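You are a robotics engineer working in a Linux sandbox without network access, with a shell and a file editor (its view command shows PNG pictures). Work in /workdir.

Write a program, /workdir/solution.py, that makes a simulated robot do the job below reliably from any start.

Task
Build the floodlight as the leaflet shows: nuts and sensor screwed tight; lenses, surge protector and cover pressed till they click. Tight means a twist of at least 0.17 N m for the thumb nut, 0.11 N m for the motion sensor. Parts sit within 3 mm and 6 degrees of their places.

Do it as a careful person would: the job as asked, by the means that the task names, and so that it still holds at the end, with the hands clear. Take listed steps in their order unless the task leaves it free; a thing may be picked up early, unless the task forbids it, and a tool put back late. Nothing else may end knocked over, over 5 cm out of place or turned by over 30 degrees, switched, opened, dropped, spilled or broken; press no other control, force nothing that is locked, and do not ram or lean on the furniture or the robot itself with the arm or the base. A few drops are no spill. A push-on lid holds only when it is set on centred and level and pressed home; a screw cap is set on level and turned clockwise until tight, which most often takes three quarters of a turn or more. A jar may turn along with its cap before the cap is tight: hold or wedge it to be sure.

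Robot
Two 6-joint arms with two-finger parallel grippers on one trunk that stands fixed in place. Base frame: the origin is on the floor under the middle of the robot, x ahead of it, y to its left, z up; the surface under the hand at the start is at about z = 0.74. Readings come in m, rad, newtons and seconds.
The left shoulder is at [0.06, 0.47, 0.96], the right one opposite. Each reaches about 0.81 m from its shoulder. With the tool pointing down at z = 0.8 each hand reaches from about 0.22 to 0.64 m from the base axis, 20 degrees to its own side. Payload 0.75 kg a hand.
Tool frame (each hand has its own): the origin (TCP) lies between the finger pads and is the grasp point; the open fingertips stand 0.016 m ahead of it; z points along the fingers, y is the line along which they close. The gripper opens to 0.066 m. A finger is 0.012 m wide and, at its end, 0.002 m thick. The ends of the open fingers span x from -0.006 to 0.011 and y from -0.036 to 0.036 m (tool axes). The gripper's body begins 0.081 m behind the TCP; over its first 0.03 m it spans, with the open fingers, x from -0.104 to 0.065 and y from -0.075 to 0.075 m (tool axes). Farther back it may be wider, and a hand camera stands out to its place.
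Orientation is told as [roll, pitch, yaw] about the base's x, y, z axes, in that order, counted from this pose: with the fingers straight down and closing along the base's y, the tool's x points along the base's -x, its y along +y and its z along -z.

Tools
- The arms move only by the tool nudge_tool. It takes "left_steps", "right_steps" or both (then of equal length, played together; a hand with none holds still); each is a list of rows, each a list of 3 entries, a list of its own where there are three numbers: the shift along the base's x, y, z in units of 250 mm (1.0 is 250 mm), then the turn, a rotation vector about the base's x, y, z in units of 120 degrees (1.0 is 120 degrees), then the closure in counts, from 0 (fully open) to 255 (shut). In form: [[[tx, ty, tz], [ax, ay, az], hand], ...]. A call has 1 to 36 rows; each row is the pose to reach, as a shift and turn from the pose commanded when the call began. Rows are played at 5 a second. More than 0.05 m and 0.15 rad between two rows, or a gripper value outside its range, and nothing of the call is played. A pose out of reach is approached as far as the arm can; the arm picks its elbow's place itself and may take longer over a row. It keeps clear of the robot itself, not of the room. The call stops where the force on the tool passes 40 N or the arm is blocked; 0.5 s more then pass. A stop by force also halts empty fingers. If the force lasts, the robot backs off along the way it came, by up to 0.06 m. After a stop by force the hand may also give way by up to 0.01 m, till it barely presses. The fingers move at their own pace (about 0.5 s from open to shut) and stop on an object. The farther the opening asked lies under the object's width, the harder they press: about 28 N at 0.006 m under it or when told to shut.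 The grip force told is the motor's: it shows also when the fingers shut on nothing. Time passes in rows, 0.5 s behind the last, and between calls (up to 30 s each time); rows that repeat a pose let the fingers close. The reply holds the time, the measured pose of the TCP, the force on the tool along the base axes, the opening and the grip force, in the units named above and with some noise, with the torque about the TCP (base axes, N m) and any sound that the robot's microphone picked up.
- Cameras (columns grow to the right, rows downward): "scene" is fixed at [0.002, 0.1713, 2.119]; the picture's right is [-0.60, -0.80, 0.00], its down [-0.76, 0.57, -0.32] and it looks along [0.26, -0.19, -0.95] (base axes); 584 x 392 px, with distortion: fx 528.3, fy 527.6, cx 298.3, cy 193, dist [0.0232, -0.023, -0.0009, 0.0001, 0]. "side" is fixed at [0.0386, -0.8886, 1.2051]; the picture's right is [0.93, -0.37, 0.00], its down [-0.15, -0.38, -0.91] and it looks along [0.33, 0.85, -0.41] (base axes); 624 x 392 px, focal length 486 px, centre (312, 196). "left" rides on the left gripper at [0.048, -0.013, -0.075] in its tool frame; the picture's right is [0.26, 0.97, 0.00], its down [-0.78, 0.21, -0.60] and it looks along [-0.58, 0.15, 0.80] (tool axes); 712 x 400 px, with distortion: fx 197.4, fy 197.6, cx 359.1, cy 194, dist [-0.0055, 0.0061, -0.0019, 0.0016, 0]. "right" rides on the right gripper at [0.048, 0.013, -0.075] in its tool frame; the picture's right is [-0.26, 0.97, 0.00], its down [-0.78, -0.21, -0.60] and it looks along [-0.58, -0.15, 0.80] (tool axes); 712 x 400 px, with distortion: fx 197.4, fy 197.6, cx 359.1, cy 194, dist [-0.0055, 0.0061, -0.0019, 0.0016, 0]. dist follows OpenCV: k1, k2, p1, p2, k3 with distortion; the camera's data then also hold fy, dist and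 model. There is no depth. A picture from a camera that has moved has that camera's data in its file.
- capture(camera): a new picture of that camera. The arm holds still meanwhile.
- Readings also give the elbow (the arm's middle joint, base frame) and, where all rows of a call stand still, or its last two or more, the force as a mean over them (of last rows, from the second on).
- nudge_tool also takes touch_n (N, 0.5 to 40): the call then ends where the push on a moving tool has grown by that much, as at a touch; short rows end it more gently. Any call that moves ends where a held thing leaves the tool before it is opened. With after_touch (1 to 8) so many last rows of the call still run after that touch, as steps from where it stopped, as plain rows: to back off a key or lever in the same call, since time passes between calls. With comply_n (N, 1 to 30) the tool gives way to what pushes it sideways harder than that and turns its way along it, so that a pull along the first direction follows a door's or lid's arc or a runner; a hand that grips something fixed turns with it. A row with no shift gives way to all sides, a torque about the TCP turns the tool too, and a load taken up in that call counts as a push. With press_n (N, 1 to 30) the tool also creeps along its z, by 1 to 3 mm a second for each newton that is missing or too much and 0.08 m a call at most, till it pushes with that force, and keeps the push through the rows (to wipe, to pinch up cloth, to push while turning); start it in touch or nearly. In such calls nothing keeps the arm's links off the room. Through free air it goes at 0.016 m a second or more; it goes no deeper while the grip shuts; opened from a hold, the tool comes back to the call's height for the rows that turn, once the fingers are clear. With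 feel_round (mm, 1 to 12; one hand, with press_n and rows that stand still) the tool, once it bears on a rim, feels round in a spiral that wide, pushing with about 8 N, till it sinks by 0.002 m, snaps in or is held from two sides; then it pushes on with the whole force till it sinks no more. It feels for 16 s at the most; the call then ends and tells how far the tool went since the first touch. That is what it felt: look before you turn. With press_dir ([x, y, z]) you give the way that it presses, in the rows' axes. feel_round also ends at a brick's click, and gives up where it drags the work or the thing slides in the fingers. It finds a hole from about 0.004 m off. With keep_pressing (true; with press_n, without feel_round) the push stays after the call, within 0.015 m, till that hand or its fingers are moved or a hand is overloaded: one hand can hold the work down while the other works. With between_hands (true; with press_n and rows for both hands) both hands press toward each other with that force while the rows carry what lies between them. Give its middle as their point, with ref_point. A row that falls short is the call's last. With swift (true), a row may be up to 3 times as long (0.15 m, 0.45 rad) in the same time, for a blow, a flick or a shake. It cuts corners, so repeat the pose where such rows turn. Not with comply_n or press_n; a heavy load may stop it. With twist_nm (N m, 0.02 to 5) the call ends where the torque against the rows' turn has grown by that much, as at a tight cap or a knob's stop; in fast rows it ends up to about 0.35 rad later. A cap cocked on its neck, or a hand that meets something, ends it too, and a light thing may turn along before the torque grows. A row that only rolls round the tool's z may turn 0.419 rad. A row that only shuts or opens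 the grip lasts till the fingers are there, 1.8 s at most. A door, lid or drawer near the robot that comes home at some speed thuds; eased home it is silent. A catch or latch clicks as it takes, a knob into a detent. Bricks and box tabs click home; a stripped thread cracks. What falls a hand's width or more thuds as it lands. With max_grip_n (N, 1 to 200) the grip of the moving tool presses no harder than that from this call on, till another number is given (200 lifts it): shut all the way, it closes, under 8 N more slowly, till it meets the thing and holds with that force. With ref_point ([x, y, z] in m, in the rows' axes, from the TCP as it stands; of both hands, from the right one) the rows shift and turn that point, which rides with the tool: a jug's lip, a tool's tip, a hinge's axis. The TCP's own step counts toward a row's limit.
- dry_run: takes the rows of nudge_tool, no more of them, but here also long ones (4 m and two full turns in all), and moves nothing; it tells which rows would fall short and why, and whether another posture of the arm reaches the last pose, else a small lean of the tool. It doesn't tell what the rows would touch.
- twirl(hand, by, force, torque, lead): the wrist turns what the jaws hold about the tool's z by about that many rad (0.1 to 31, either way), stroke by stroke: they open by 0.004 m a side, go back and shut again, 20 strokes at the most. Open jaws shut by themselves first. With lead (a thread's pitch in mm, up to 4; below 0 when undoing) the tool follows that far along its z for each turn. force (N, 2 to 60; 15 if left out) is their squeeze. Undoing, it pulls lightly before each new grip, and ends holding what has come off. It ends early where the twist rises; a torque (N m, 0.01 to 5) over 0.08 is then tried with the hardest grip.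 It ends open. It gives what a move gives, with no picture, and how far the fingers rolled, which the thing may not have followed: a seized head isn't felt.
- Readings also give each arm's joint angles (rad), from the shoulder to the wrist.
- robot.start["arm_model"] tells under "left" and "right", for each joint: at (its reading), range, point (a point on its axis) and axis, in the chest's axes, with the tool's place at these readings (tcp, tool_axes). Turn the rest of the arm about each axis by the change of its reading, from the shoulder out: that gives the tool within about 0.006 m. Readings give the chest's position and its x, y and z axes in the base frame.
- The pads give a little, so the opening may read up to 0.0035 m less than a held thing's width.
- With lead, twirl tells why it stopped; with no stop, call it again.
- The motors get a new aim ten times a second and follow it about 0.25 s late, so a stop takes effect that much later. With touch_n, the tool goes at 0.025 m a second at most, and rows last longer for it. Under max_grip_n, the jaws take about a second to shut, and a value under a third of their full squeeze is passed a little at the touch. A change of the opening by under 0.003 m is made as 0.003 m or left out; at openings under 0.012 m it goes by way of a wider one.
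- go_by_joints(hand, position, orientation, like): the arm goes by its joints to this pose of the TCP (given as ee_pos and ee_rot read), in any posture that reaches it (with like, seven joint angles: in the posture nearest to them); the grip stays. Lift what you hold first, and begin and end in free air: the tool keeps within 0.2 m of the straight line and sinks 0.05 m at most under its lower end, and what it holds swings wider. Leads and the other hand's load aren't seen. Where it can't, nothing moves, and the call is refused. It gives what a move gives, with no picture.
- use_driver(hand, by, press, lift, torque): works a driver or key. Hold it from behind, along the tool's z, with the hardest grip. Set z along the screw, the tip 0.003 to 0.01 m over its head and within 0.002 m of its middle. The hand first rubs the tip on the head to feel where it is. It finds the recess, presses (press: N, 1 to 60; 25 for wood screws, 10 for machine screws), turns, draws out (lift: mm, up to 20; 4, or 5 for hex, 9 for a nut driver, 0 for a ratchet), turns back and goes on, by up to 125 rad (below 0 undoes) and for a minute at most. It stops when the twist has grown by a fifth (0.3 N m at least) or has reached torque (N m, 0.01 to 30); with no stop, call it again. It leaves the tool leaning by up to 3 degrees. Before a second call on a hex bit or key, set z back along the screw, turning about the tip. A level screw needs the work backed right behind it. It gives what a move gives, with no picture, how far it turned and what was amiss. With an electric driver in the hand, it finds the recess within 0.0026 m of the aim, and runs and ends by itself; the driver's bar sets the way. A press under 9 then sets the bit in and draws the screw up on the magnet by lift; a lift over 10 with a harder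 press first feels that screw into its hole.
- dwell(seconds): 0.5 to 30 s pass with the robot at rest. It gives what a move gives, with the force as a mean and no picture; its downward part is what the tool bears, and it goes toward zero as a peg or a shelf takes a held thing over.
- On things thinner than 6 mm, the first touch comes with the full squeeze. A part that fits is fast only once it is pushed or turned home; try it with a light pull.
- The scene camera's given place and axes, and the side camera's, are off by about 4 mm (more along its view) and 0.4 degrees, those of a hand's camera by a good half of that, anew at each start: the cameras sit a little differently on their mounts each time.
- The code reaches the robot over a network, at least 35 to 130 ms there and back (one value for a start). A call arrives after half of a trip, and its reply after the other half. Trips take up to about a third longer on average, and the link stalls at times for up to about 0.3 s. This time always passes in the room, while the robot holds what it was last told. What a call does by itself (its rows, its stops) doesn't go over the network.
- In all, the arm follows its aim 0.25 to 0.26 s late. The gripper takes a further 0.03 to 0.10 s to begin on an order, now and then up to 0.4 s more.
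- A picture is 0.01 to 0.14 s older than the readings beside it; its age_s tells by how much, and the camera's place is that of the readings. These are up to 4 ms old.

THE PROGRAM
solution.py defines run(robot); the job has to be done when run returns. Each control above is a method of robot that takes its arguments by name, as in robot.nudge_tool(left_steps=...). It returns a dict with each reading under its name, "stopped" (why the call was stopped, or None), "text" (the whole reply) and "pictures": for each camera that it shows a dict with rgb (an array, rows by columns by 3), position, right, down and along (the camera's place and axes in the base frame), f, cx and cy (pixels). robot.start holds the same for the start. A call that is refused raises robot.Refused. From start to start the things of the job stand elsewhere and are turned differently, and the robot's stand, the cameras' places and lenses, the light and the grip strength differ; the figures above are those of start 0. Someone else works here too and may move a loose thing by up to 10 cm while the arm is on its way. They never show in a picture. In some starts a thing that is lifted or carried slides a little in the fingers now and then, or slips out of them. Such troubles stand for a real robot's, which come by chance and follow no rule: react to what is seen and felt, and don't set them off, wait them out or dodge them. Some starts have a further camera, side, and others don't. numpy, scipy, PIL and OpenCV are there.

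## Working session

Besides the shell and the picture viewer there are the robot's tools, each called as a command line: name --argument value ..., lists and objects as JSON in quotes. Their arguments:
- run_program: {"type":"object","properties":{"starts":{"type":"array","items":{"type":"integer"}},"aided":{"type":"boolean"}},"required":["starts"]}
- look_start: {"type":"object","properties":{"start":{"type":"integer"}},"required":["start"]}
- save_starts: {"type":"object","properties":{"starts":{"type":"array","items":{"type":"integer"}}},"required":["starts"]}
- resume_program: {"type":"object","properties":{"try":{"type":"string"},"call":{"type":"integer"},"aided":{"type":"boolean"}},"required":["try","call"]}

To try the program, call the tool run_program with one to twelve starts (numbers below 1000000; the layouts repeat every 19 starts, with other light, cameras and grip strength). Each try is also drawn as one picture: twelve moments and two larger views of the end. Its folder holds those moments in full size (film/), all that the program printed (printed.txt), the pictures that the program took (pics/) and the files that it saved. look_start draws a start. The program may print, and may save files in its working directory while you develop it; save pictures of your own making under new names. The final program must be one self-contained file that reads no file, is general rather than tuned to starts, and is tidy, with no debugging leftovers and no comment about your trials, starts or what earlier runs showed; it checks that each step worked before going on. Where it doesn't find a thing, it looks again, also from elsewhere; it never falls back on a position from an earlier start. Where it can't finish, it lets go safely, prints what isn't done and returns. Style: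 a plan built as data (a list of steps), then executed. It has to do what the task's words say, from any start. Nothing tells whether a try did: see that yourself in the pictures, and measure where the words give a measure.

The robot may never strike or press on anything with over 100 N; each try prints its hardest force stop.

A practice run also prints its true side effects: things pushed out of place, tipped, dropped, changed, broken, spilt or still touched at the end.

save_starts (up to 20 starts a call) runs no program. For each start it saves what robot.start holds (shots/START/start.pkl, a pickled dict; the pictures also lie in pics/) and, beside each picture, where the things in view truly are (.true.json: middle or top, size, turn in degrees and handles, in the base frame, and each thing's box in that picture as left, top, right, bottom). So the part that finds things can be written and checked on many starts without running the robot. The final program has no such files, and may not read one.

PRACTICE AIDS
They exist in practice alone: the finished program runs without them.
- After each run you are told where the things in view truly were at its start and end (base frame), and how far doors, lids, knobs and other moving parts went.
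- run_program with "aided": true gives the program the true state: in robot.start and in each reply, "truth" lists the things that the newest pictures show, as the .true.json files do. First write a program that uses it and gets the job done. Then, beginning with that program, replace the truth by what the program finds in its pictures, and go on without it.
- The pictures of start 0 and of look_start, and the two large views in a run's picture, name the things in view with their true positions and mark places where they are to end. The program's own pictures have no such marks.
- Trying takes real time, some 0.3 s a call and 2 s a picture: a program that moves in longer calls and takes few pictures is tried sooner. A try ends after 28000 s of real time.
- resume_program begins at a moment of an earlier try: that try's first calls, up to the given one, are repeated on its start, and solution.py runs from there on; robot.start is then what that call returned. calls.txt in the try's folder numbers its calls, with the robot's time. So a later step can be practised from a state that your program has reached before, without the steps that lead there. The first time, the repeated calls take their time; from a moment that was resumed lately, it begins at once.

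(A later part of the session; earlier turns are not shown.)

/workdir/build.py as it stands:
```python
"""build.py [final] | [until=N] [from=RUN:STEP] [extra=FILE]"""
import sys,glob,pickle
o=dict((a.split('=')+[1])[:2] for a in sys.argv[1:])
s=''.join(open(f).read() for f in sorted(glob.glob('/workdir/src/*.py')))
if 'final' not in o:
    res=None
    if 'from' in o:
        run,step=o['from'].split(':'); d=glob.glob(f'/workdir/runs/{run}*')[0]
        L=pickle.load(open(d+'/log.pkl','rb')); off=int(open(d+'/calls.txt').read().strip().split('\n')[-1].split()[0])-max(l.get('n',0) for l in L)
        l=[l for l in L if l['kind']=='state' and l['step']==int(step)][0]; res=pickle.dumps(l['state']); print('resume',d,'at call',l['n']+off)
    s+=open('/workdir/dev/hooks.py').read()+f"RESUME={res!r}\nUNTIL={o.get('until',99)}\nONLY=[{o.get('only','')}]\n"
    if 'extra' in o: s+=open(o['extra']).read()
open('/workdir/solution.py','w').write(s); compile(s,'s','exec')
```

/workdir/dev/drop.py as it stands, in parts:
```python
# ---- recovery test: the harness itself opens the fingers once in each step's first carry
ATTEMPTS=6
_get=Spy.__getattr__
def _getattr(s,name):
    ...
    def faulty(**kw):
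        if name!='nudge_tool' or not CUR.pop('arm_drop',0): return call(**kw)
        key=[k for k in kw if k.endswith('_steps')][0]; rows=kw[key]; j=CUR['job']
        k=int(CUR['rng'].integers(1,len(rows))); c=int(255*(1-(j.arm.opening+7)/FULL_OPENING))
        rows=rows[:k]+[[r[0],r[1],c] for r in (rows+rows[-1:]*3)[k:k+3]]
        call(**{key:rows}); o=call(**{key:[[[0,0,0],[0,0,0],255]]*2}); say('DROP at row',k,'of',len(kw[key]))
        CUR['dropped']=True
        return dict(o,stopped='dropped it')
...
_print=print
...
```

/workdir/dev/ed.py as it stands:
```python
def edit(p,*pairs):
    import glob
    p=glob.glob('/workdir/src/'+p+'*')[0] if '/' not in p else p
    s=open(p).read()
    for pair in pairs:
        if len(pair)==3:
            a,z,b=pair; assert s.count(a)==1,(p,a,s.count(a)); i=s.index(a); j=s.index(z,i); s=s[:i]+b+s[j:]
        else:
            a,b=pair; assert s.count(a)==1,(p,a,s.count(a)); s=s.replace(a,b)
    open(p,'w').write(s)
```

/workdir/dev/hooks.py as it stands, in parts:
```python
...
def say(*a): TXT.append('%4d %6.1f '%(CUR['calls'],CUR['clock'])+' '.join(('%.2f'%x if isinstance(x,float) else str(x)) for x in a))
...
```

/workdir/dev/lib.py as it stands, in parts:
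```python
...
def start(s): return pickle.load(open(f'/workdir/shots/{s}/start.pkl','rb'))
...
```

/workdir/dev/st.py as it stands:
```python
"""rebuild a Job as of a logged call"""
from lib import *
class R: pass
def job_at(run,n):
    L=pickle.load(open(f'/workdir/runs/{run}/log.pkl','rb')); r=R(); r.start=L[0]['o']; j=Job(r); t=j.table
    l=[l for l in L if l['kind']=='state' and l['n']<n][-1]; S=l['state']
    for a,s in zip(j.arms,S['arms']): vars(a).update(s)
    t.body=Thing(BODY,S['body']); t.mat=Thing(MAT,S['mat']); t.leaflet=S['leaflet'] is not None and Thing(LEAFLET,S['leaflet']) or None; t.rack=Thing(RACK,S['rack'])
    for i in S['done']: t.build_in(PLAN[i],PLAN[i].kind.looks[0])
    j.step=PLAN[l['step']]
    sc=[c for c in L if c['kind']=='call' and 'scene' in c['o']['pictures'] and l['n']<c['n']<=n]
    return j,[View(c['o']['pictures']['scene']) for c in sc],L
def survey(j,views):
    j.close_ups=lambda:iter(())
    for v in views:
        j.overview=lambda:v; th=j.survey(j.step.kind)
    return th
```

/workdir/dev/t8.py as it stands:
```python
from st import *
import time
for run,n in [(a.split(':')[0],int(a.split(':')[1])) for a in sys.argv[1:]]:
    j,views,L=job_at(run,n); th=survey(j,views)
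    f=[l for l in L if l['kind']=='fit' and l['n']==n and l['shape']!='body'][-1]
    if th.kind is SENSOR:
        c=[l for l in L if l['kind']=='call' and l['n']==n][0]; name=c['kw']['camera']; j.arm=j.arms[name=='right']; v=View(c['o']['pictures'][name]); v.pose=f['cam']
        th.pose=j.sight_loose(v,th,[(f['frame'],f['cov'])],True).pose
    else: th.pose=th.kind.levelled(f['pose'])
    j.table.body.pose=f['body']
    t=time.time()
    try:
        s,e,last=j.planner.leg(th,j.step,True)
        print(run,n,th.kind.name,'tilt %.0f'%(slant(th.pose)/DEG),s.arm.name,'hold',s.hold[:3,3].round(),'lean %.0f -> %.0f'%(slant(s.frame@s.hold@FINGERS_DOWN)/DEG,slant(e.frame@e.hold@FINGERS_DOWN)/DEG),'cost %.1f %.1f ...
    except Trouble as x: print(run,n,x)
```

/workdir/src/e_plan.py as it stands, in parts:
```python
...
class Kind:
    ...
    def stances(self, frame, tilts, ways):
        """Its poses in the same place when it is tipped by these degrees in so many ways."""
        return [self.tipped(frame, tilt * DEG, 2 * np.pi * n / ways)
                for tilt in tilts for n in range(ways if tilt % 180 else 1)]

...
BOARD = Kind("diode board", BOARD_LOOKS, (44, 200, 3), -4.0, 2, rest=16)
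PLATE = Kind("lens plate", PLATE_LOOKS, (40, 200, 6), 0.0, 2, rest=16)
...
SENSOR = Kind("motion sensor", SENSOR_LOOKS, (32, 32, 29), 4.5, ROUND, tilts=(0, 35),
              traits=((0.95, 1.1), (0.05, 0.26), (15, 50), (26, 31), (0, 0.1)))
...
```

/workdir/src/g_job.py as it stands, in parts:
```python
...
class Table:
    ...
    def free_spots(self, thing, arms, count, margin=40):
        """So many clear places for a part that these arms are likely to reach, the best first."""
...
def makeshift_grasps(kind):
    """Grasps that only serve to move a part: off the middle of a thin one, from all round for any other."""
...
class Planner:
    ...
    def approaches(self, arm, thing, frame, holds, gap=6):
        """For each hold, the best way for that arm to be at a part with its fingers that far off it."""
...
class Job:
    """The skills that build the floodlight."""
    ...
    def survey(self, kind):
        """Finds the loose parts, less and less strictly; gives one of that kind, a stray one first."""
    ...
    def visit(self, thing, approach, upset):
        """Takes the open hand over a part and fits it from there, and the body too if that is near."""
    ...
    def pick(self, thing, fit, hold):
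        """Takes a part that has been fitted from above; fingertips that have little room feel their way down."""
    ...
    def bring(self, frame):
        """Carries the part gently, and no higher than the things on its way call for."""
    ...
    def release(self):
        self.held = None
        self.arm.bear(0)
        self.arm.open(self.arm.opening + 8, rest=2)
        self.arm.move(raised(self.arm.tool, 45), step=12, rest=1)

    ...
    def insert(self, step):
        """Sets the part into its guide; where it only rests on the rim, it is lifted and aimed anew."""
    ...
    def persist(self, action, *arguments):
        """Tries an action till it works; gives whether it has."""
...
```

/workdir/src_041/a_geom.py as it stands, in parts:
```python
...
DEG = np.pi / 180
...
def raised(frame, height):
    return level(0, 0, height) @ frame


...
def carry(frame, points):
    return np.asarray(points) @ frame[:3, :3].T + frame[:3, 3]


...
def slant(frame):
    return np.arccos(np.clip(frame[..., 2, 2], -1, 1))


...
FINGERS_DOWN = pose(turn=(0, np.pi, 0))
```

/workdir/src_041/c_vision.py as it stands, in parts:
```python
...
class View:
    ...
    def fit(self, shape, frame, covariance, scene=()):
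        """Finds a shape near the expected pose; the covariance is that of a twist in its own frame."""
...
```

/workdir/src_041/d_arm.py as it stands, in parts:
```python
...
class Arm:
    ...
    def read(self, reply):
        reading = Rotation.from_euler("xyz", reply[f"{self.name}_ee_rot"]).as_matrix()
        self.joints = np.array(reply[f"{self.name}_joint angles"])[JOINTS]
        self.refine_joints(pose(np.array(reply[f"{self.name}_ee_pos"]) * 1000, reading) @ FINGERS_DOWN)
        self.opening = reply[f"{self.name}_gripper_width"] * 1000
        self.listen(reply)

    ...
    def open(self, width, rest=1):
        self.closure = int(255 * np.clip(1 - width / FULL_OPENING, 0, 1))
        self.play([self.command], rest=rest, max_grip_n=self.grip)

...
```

```bash
cd /workdir/dev && python3 - <<'EOF'
import sys; sys.path.insert(0,'/workdir/dev')
from ed import edit
edit('g',('''            stops = self.table.free_spots(thing, self.arms, 10)
            if tumbled:
                stops = stops[:4] + [spot for arm in self.arms for spot in self.table.free_spots(thing, [arm], 4, 90)]
''','''            count, margin = (4, 90) if tumbled else (10, 40)
            stops = self.table.free_spots(thing, self.arms, count)
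            stops += [spot for arm in self.arms for spot in self.table.free_spots(thing, [arm], 4, margin)]
            if tumbled:
'''))
EOF
python3 t8.py 041_start130:54 041_start130:84 041_start135:54 041_start135:77 041_start132:1122 041_start132:1160 041_start134:1071; cat p1.py | head -40
```

```text
041_start130 54 diode board tilt 0 right hold [ 0.  3. 12.] lean 16 -> 16 cost 15.7 8.8 lift 3.5 -5.7 to [391. -67. 773.] tilt 0 True 3.0s
041_start130 84 diode board tilt 0 right hold [ 0.  3. 12.] lean 16 -> 16 cost 15.6 8.7 lift 12.6 -5.7 to [387. -74. 773.] tilt 0 True 3.2s
041_start135 54 diode board tilt 11 left hold [-0. 60. 12.] lean 11 -> 0 cost 7.8 10.4 lift 2.7 4.0 to [552. 348. 740.] tilt 0 False 3.0s
041_start135 77 diode board tilt 10 left hold [-0. -4. 14.] lean 24 -> 22 cost 43.6 9.2 lift 3.9 -5.6 to [387.  98. 773.] tilt 0 True 3.0s
041_start132 1122 motion sensor tilt 121 right hold [ -0. -12.  12.] lean 41 -> 49 cost 14.3 11.4 lift -4.4 -4.0 to [ 324. -152.  749.] tilt 35 False 18.0s
041_start132 1160 motion sensor tilt 125 right hold [ 0. 13.  5.] lean 45 -> 48 cost 10.5 59.4 lift -4.8 9.8 to [ 480. -364.  749.] tilt 35 False 18.0s
041_start134 1071 motion sensor tilt 122 right hold [ -0. -12.  12.] lean 42 -> 53 cost 24.4 12.2 lift 4.0 -0.6 to [276. -44. 749.] tilt 35 False 15.8s
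"""plans on saved starts (scene picture after parking from run 024)"""
from lib import *
import time
class R: pass
for d in sorted(glob.glob('/workdir/runs/%s_*'%sys.argv[1])):
    L=pickle.load(open(d+'/log.pkl','rb')); r=R(); r.start=L[0]['o']; j=Job(r); t=j.table
    v=View([l for l in L if l['kind']=='call' and 'scene' in l['o']['pictures']][0]['o']['pictures']['scene']); t0=time.time()
    t.find_fixtures(Chart(v)); t.find_parts(Chart(v),.76,2); out=[d.split('_')[-1],len(t.loose),'%.0fs'%(time.time()-t0),'z',[int(x.pose[2,3]-TABLE) for x in t.loose if x.pose[2,3]>TABLE+.5 or slant(x.pose)>.001]]; t0=time.time()
    for s in PLAN:
        th=min((x for x in t.loose if x.kind is s.kind),key=lambda x:x.pose[1,3]); w=s.kind.name.split()[-1][:3]+':'
        for _ in range(3):
            a,b,last=j.planner.leg(th,s,True); t.loose=[x for x in t.loose if x is not th]; w+='%s%d(%d,%d)'%(a.arm.name[0],round(slant(a.frame@a.hold@FINGERS_DOWN)/DEG),a.cost,b.cost)
            if last: break
            th=Thing(s.kind,b.frame)
        out.append(w); t.done.append(s)
    print(*out,'%.0fs'%(time.time()-t0))
```

```bash
cd /workdir/dev && python3 - <<'EOF'
import sys; sys.path.insert(0,'/workdir/dev')
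from ed import edit
edit('b',("FINGER_REACH - 8) for x in (-6, 14) for y in (-4, 0)]","FINGER_REACH - 3) for x in (-6, 13) for y in (-4, 0)]"))
edit('g',('''        self.variety = 0.0 ''','''        self.tried = []         # where the fingers have already gone for this step's part
        self.variety = 0.0 '''),
('''        costs = (slant(tools @ FINGERS_DOWN) / (5 * DEG) + arm''','''        repeats = sum(np.linalg.norm(tools[:, :3, 3] - point, axis=1) < 12 for point in self.tried[-3:])
        costs = (slant(tools @ FINGERS_DOWN) / (5 * DEG) + arm'''),
("                 + self.variety * self.random","                 + 15 * repeats + self.variety * self.random"),
('''            self.pick(thing, fit, start.hold)
''','''            self.planner.tried.append(carry(fit.pose, start.hold[:3, 3]))
            self.pick(thing, fit, start.hold)
'''),
('''        self.step, self.before, self.arrived, self.turned = step, None, False, 0.0
''','''        self.step, self.before, self.arrived, self.turned = step, None, False, 0.0
        self.planner.tried = []
'''))
EOF
python3 t8.py 041_start130:54 041_start130:84 041_start135:54 041_start135:77; python3 p1.py 041 | cut -c1-420
```

```text
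041_start130 54 diode board tilt 0 right hold [ -0. -30.  12.] lean 0 -> 0 cost 6.2 8.1 lift -6.8 4.0 to [ 444. -420.  740.] tilt 0 False 2.7s
041_start130 84 diode board tilt 0 right hold [ -0. -30.  12.] lean 0 -> 0 cost 6.0 8.1 lift -6.8 4.0 to [ 444. -420.  740.] tilt 0 False 3.0s
041_start135 54 diode board tilt 11 left hold [-0. 60. 12.] lean 11 -> 0 cost 7.8 10.4 lift 2.7 4.0 to [552. 348. 740.] tilt 0 False 2.9s
041_start135 77 diode board tilt 10 left hold [-0. -4. 14.] lean 24 -> 22 cost 43.6 9.2 lift 6.7 -5.6 to [387.  98. 773.] tilt 0 True 3.0s
start130 13 5s z [15, 15] boa:l22(5,10) pla:l16(3,9) nut:r0(3,0) nut:l0(2,1) len:r0(1,3) len:r0(0,1) len:r0(3,2) len:r4(1,3) len:r0(0,2) pro:r4(1,3) dri:r22(5,6) cov:r16(3,5) sen:r0(0,0) 6s
start131 13 5s z [15, 15] boa:l4(1,6) pla:l4(1,2) nut:r0(0,0) nut:l0(0,0) len:r0(0,4) len:r8(3,3) len:r4(2,3) len:l0(1,1) len:l0(2,4) pro:r16(8,6) dri:r0(0,1)l4(1,2) cov:r0(1,1)l8(2,3) sen:r0(0,1) 8s
start132 13 5s z [15, 15] boa:l0(0,4) pla:l0(0,1) nut:l12(4,2)l0(0,1) nut:l0(5,0) len:r12(2,6) len:r16(11,7) len:l0(9,0) len:r30(7,6)l0(0,0) len:l0(0,3) pro:r0(1,1)l0(1,1) dri:r0(1,1)l0(1,1) cov:r0(2,1)l0(1,1) sen:r0(0,0)l8(2,3) 26s
start133 13 5s z [15, 15] boa:l4(1,6) pla:l4(1,2) nut:r0(2,0) nut:l22(5,4)l0(0,0) len:r0(0,4) len:r0(0,2) len:r0(0,3) len:l0(1,1) len:l0(0,4) pro:r16(3,8) dri:r0(0,1)l4(1,2) cov:r0(1,1)l8(2,3) sen:r30(7,7)r0(0,1) 17s
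start134 13 5s z [15, 15] boa:l0(0,4) pla:l0(0,1) nut:l22(5,4)l4(1,2) nut:l0(0,0) len:r12(2,6) len:r16(12,7) len:r0(0,0)l0(1,0) len:l16(4,3) len:l0(0,3) pro:r0(0,1)l0(1,1) dri:r0(0,1)l0(0,1) cov:r0(1,1)l0(1,1) sen:l8(5,5) 26s
start135 13 5s z [15, 15] boa:l0(0,4) pla:l0(0,1) nut:l0(4,1) nut:l0(1,0) len:r12(2,6) len:r16(3,9) len:r4(2,1)l0(0,0) len:l0(0,0) len:l4(1,4) pro:r0(0,1)l0(1,1) dri:r0(2,1)l0(1,1) cov:r12(5,3)l0(1,1) sen:r0(0,0)l8(2,3) 17s
start136 13 5s z [15, 15] boa:l4(1,6) pla:l4(1,2) nut:r0(3,0) nut:l0(2,0) len:r0(0,3) len:r0(0,2) len:r0(3,2) len:l0(0,1) len:l0(0,4) pro:r16(5,5) dri:r0(1,1)l0(1,2) cov:r0(2,1)l8(2,3) sen:r8(15,2) 11s
start137 13 5s z [15, 15] boa:l0(1,4) pla:l0(0,1) nut:l0(0,2) nut:l0(5,0) len:r8(2,5) len:l0(1,1) len:l0(0,0) len:l0(4,0) len:l12(4,5) pro:l0(4,1) dri:r0(0,1)l0(1,1) cov:r0(1,1)l0(1,1) sen:r0(0,0)l8(2,4) 14s
start138 13 5s z [15, 15] boa:l0(0,4) pla:l0(0,1) nut:r0(0,1) nut:l0(4,0) len:r0(0,4) len:r4(0,3) len:r12(2,4) len:l0(9,0) len:l0(1,3) pro:r0(0,1)l0(1,3) dri:r0(0,1)l0(1,1) cov:r0(2,1)l0(1,1) sen:r8(4,3) 12s
start139 13 5s z [15, 15] boa:l22(5,10) pla:l22(5,6) nut:r0(3,0) nut:r0(3,1) len:r16(3,6) len:r8(6,2) len:r0(0,1) len:r0(1,1) len:l8(2,5) pro:r0(0,1) dri:r0(1,1) cov:r0(2,1) sen:r0(6,0) 6s
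start140 13 5s z [15, 15] boa:l4(5,6) pla:l4(1,2) nut:r0(0,0) nut:l0(0,0) len:r0(0,4) len:r0(0,2) len:r0(0,2) len:r8(4,4) len:l0(2,4) pro:r12(2,9) dri:r0(2,1)l4(1,3) cov:r0(2,1)l8(2,3) sen:r0(0,1) 7s
start143 13 5s z [15, 15] boa:l30(7,14) pla:l0(0,1)r0(1,1) nut:r0(3,0) nut:l4(2,5) len:r0(0,3) len:r8(2,3) len:r0(0,1) len:r12(3,3) len:r0(3,2) pro:r0(0,1) dri:r4(2,4) cov:r0(1,2) sen:r0(0,0) 14s
```

```bash
cd /workdir && for r in 041_start143 040_start124 040_start200 040_start143 040_start162; do echo $r; ./lg $r 0 2 ' mv | st | open |fit |found|held' | grep -E "PICK|PUT|TROUBLE|DONE" | head -8; done; ls runs | grep 040_; cat dev/matgap.py
```

```text
041_start143
 32 64.5 PICK diode board [392. 152. 756.] tilt 0 left lean 30 yaw -0.00 cost 7.10
 46 87.7 TROUBLE the left arm has dropped it
 52 96.6 PICK diode board [407. 63. 742.] tilt 4 left lean 31 yaw -5.63 cost 37.52
 90 144.4 DONE diode board true [0.3 2.1 0. 0. -90. ]
 93 150.3 PICK lens plate [396. 228. 756.] tilt 0 left lean 0 yaw -0.00 cost 0.66
 101 164.8 PUT [288. -12. 740.] tilt 0
 104 169.2 TROUBLE the left arm has dropped it
 110 177.6 PICK lens plate [368. 180. 756.] tilt 0 left lean 0 yaw -16.88 cost 2.09
040_start124
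 32 63.2 PICK diode board [400. 144. 756.] tilt 0 left lean 0 yaw -0.00 cost 1.07
 46 79.3 PUT [300. -25. 740.] tilt 0
 56 97.3 PICK diode board [302. -23. 740.] tilt 0 left lean 8 yaw 270.00 cost 16.59
 77 121.6 PUT [276. -36. 740.] tilt 0
 83 129.8 PICK diode board [278. -37. 740.] tilt 0 right lean 0 yaw 90.00 cost 8.86
 119 170.6 DONE diode board true [-0.8 -0.6 0. 0. -90. ]
 122 176.3 PICK lens plate [400. 220. 756.] tilt 0 left lean 0 yaw -0.00 cost 0.64
 130 188.9 PUT [276. -24. 740.] tilt 0
040_start200
 32 63.3 PICK diode board [400. 160. 756.] tilt 0 left lean 0 yaw -0.00 cost 1.06
 40 74.7 PUT [301. -10. 740.] tilt 0
 51 93.1 PICK diode board [303. -10. 740.] tilt 0 left lean 16 yaw 270.00 cost 18.94
 67 114.1 PUT [276. -48. 740.] tilt 0
 75 123.9 PICK diode board [277. -49. 740.] tilt 0 right lean 0 yaw 90.00 cost 8.71
 79 133.6 TROUBLE no hand can take the diode board to its seat
 82 140.3 PICK diode board [287. -50. 740.] tilt 0 right lean 0 yaw 95.62 cost 9.64
 84 147.6 PICK diode board [286. -49. 747.] tilt 19 right lean 19 yaw 95.33 cost 97.15
040_start143
 32 64.5 PICK diode board [392. 152. 756.] tilt 0 left lean 0 yaw -0.00 cost 1.07
 40 76.3 PUT [297. -16. 740.] tilt 0
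 50 94.5 PICK diode board [298. -14. 740.] tilt 0 left lean 16 yaw 270.00 cost 18.92
 74 122.2 PUT [276. -60. 740.] tilt 0
 82 132.2 PICK diode board [280. -59. 740.] tilt 0 right lean 0 yaw 90.00 cost 8.73
 117 173.6 DONE diode board true [-0.9 -1.1 0. 0. -90. ]
 120 179.2 PICK lens plate [396. 228. 756.] tilt 0 left lean 0 yaw -0.00 cost 0.66
 129 192.6 PUT [276. -24. 740.] tilt 0
040_start162
 32 63.8 PICK diode board [396. 152. 756.] tilt 0 left lean 0 yaw -0.00 cost 1.07
 42 76.9 PUT [301. -15. 740.] tilt 0
 53 95.5 PICK diode board [302. -13. 740.] tilt 0 left lean 16 yaw 270.00 cost 18.94
 72 118.7 PUT [276. -60. 740.] tilt 0
 78 127.0 PICK diode board [278. -59. 740.] tilt 0 right lean 0 yaw 90.00 cost 8.68
 82 136.7 TROUBLE no hand can take the diode board to its seat
 85 143.0 PICK diode board [290. -62. 740.] tilt 0 right lean 0 yaw 95.62 cost 10.54
 87 150.2 PICK diode board [287. -60. 747.] tilt 19 right lean 19 yaw 95.60 cost 100.04
040_start10
040_start124
040_start143
040_start162
040_start200
040_start29
040_start48
040_start67

# ---- test: the board is first put down close beside the mat
ATTEMPTS=5
_fetch=Job.fetch
def _forced(j,step):
    if 'forced' not in CUR:
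        CUR['forced']=1; g=3+6*np.random.default_rng(int(abs(j.arms[0].zero[0]+j.arms[0].errors[0])*1e6)).random()
        thing=j.survey(step.kind); arm=j.arms[0]; hold=grasp(step.kind,0)
        a=j.planner.approaches(arm,thing,thing.pose,[hold])[0]
        b=j.planner.approaches(arm,thing,j.table.mat.pose@level(-122-g,95,0),[hold])[0]
        fit=j.visit(thing,a,False); thing.pose=fit.pose; j.origin=a; j.pick(thing,fit,hold); j.put_down(b.frame); print('gap %.1f'%g)
    return _fetch(j,step)
Job.fetch=_forced
```

```bash
cd /workdir && python3 - <<'EOF'
s=open('dev/drop.py').read()
s=s.replace("integers(1,len(rows))","integers(int(0.6*len(rows)),len(rows))").replace("ATTEMPTS=6","ATTEMPTS=7")
s+='''
# only board, plate and a toppled sensor
_c2=Job.carry_out
def _some(j,step):
    if step.kind in (BOARD,PLATE):
        if step.kind is PLATE and CUR.get('boardfail'): return True
        CUR['boardfail']=not _c2(j,step); return True
    if step.kind is not SENSOR: return True
    j.step=step; CUR.setdefault('had',[]).append(step); j.before=None; j.planner.tried=[]
    thing=j.survey(SENSOR); holds=makeshift_grasps(SENSOR); best=None
    for arm in j.arms:
        A=j.planner.approaches(arm,thing,thing.pose,holds)
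        for spot in j.table.free_spots(thing,[arm],3,70):
            for st in SENSOR.stances(spot,(75,),4):
                for a,b in zip(A,j.planner.approaches(arm,thing,st,holds)):
                    if best is None or a.cost+b.cost<best[0]: best=(a.cost+b.cost,a,b)
    _,a,b=best
    try:
        fit=j.visit(thing,a,False); thing.pose=fit.pose; j.origin=a; j.pick(thing,fit,a.hold); j.bring(raised(b.frame,25)); j.release()
    except Trouble: j.persist(j.let_go)
    j.upset.add(SENSOR); CUR['dropped']=True; before=j.before
    n=len(TXT); j.arrived=False; j.turned=0.0; say('STEP 12 sensor'); ok=j.persist(j.fetch,step); say('RESULT 12 sensor',CUR.get('land'),'ok' if ok else 'FAILED',sum('TROUBLE' in t for t in TXT[n:])); _print('sensor',CUR.get('land'),ok,sum(' PUT' in t for t in TXT[n:]))
    if ok: j.persist(j.insert,step)
    return True
Job.carry_out=_some
'''
open('dev/drop2.py','w').write(s)
EOF
python3 build.py extra=dev/drop2.py
```

```text
(no output)
```

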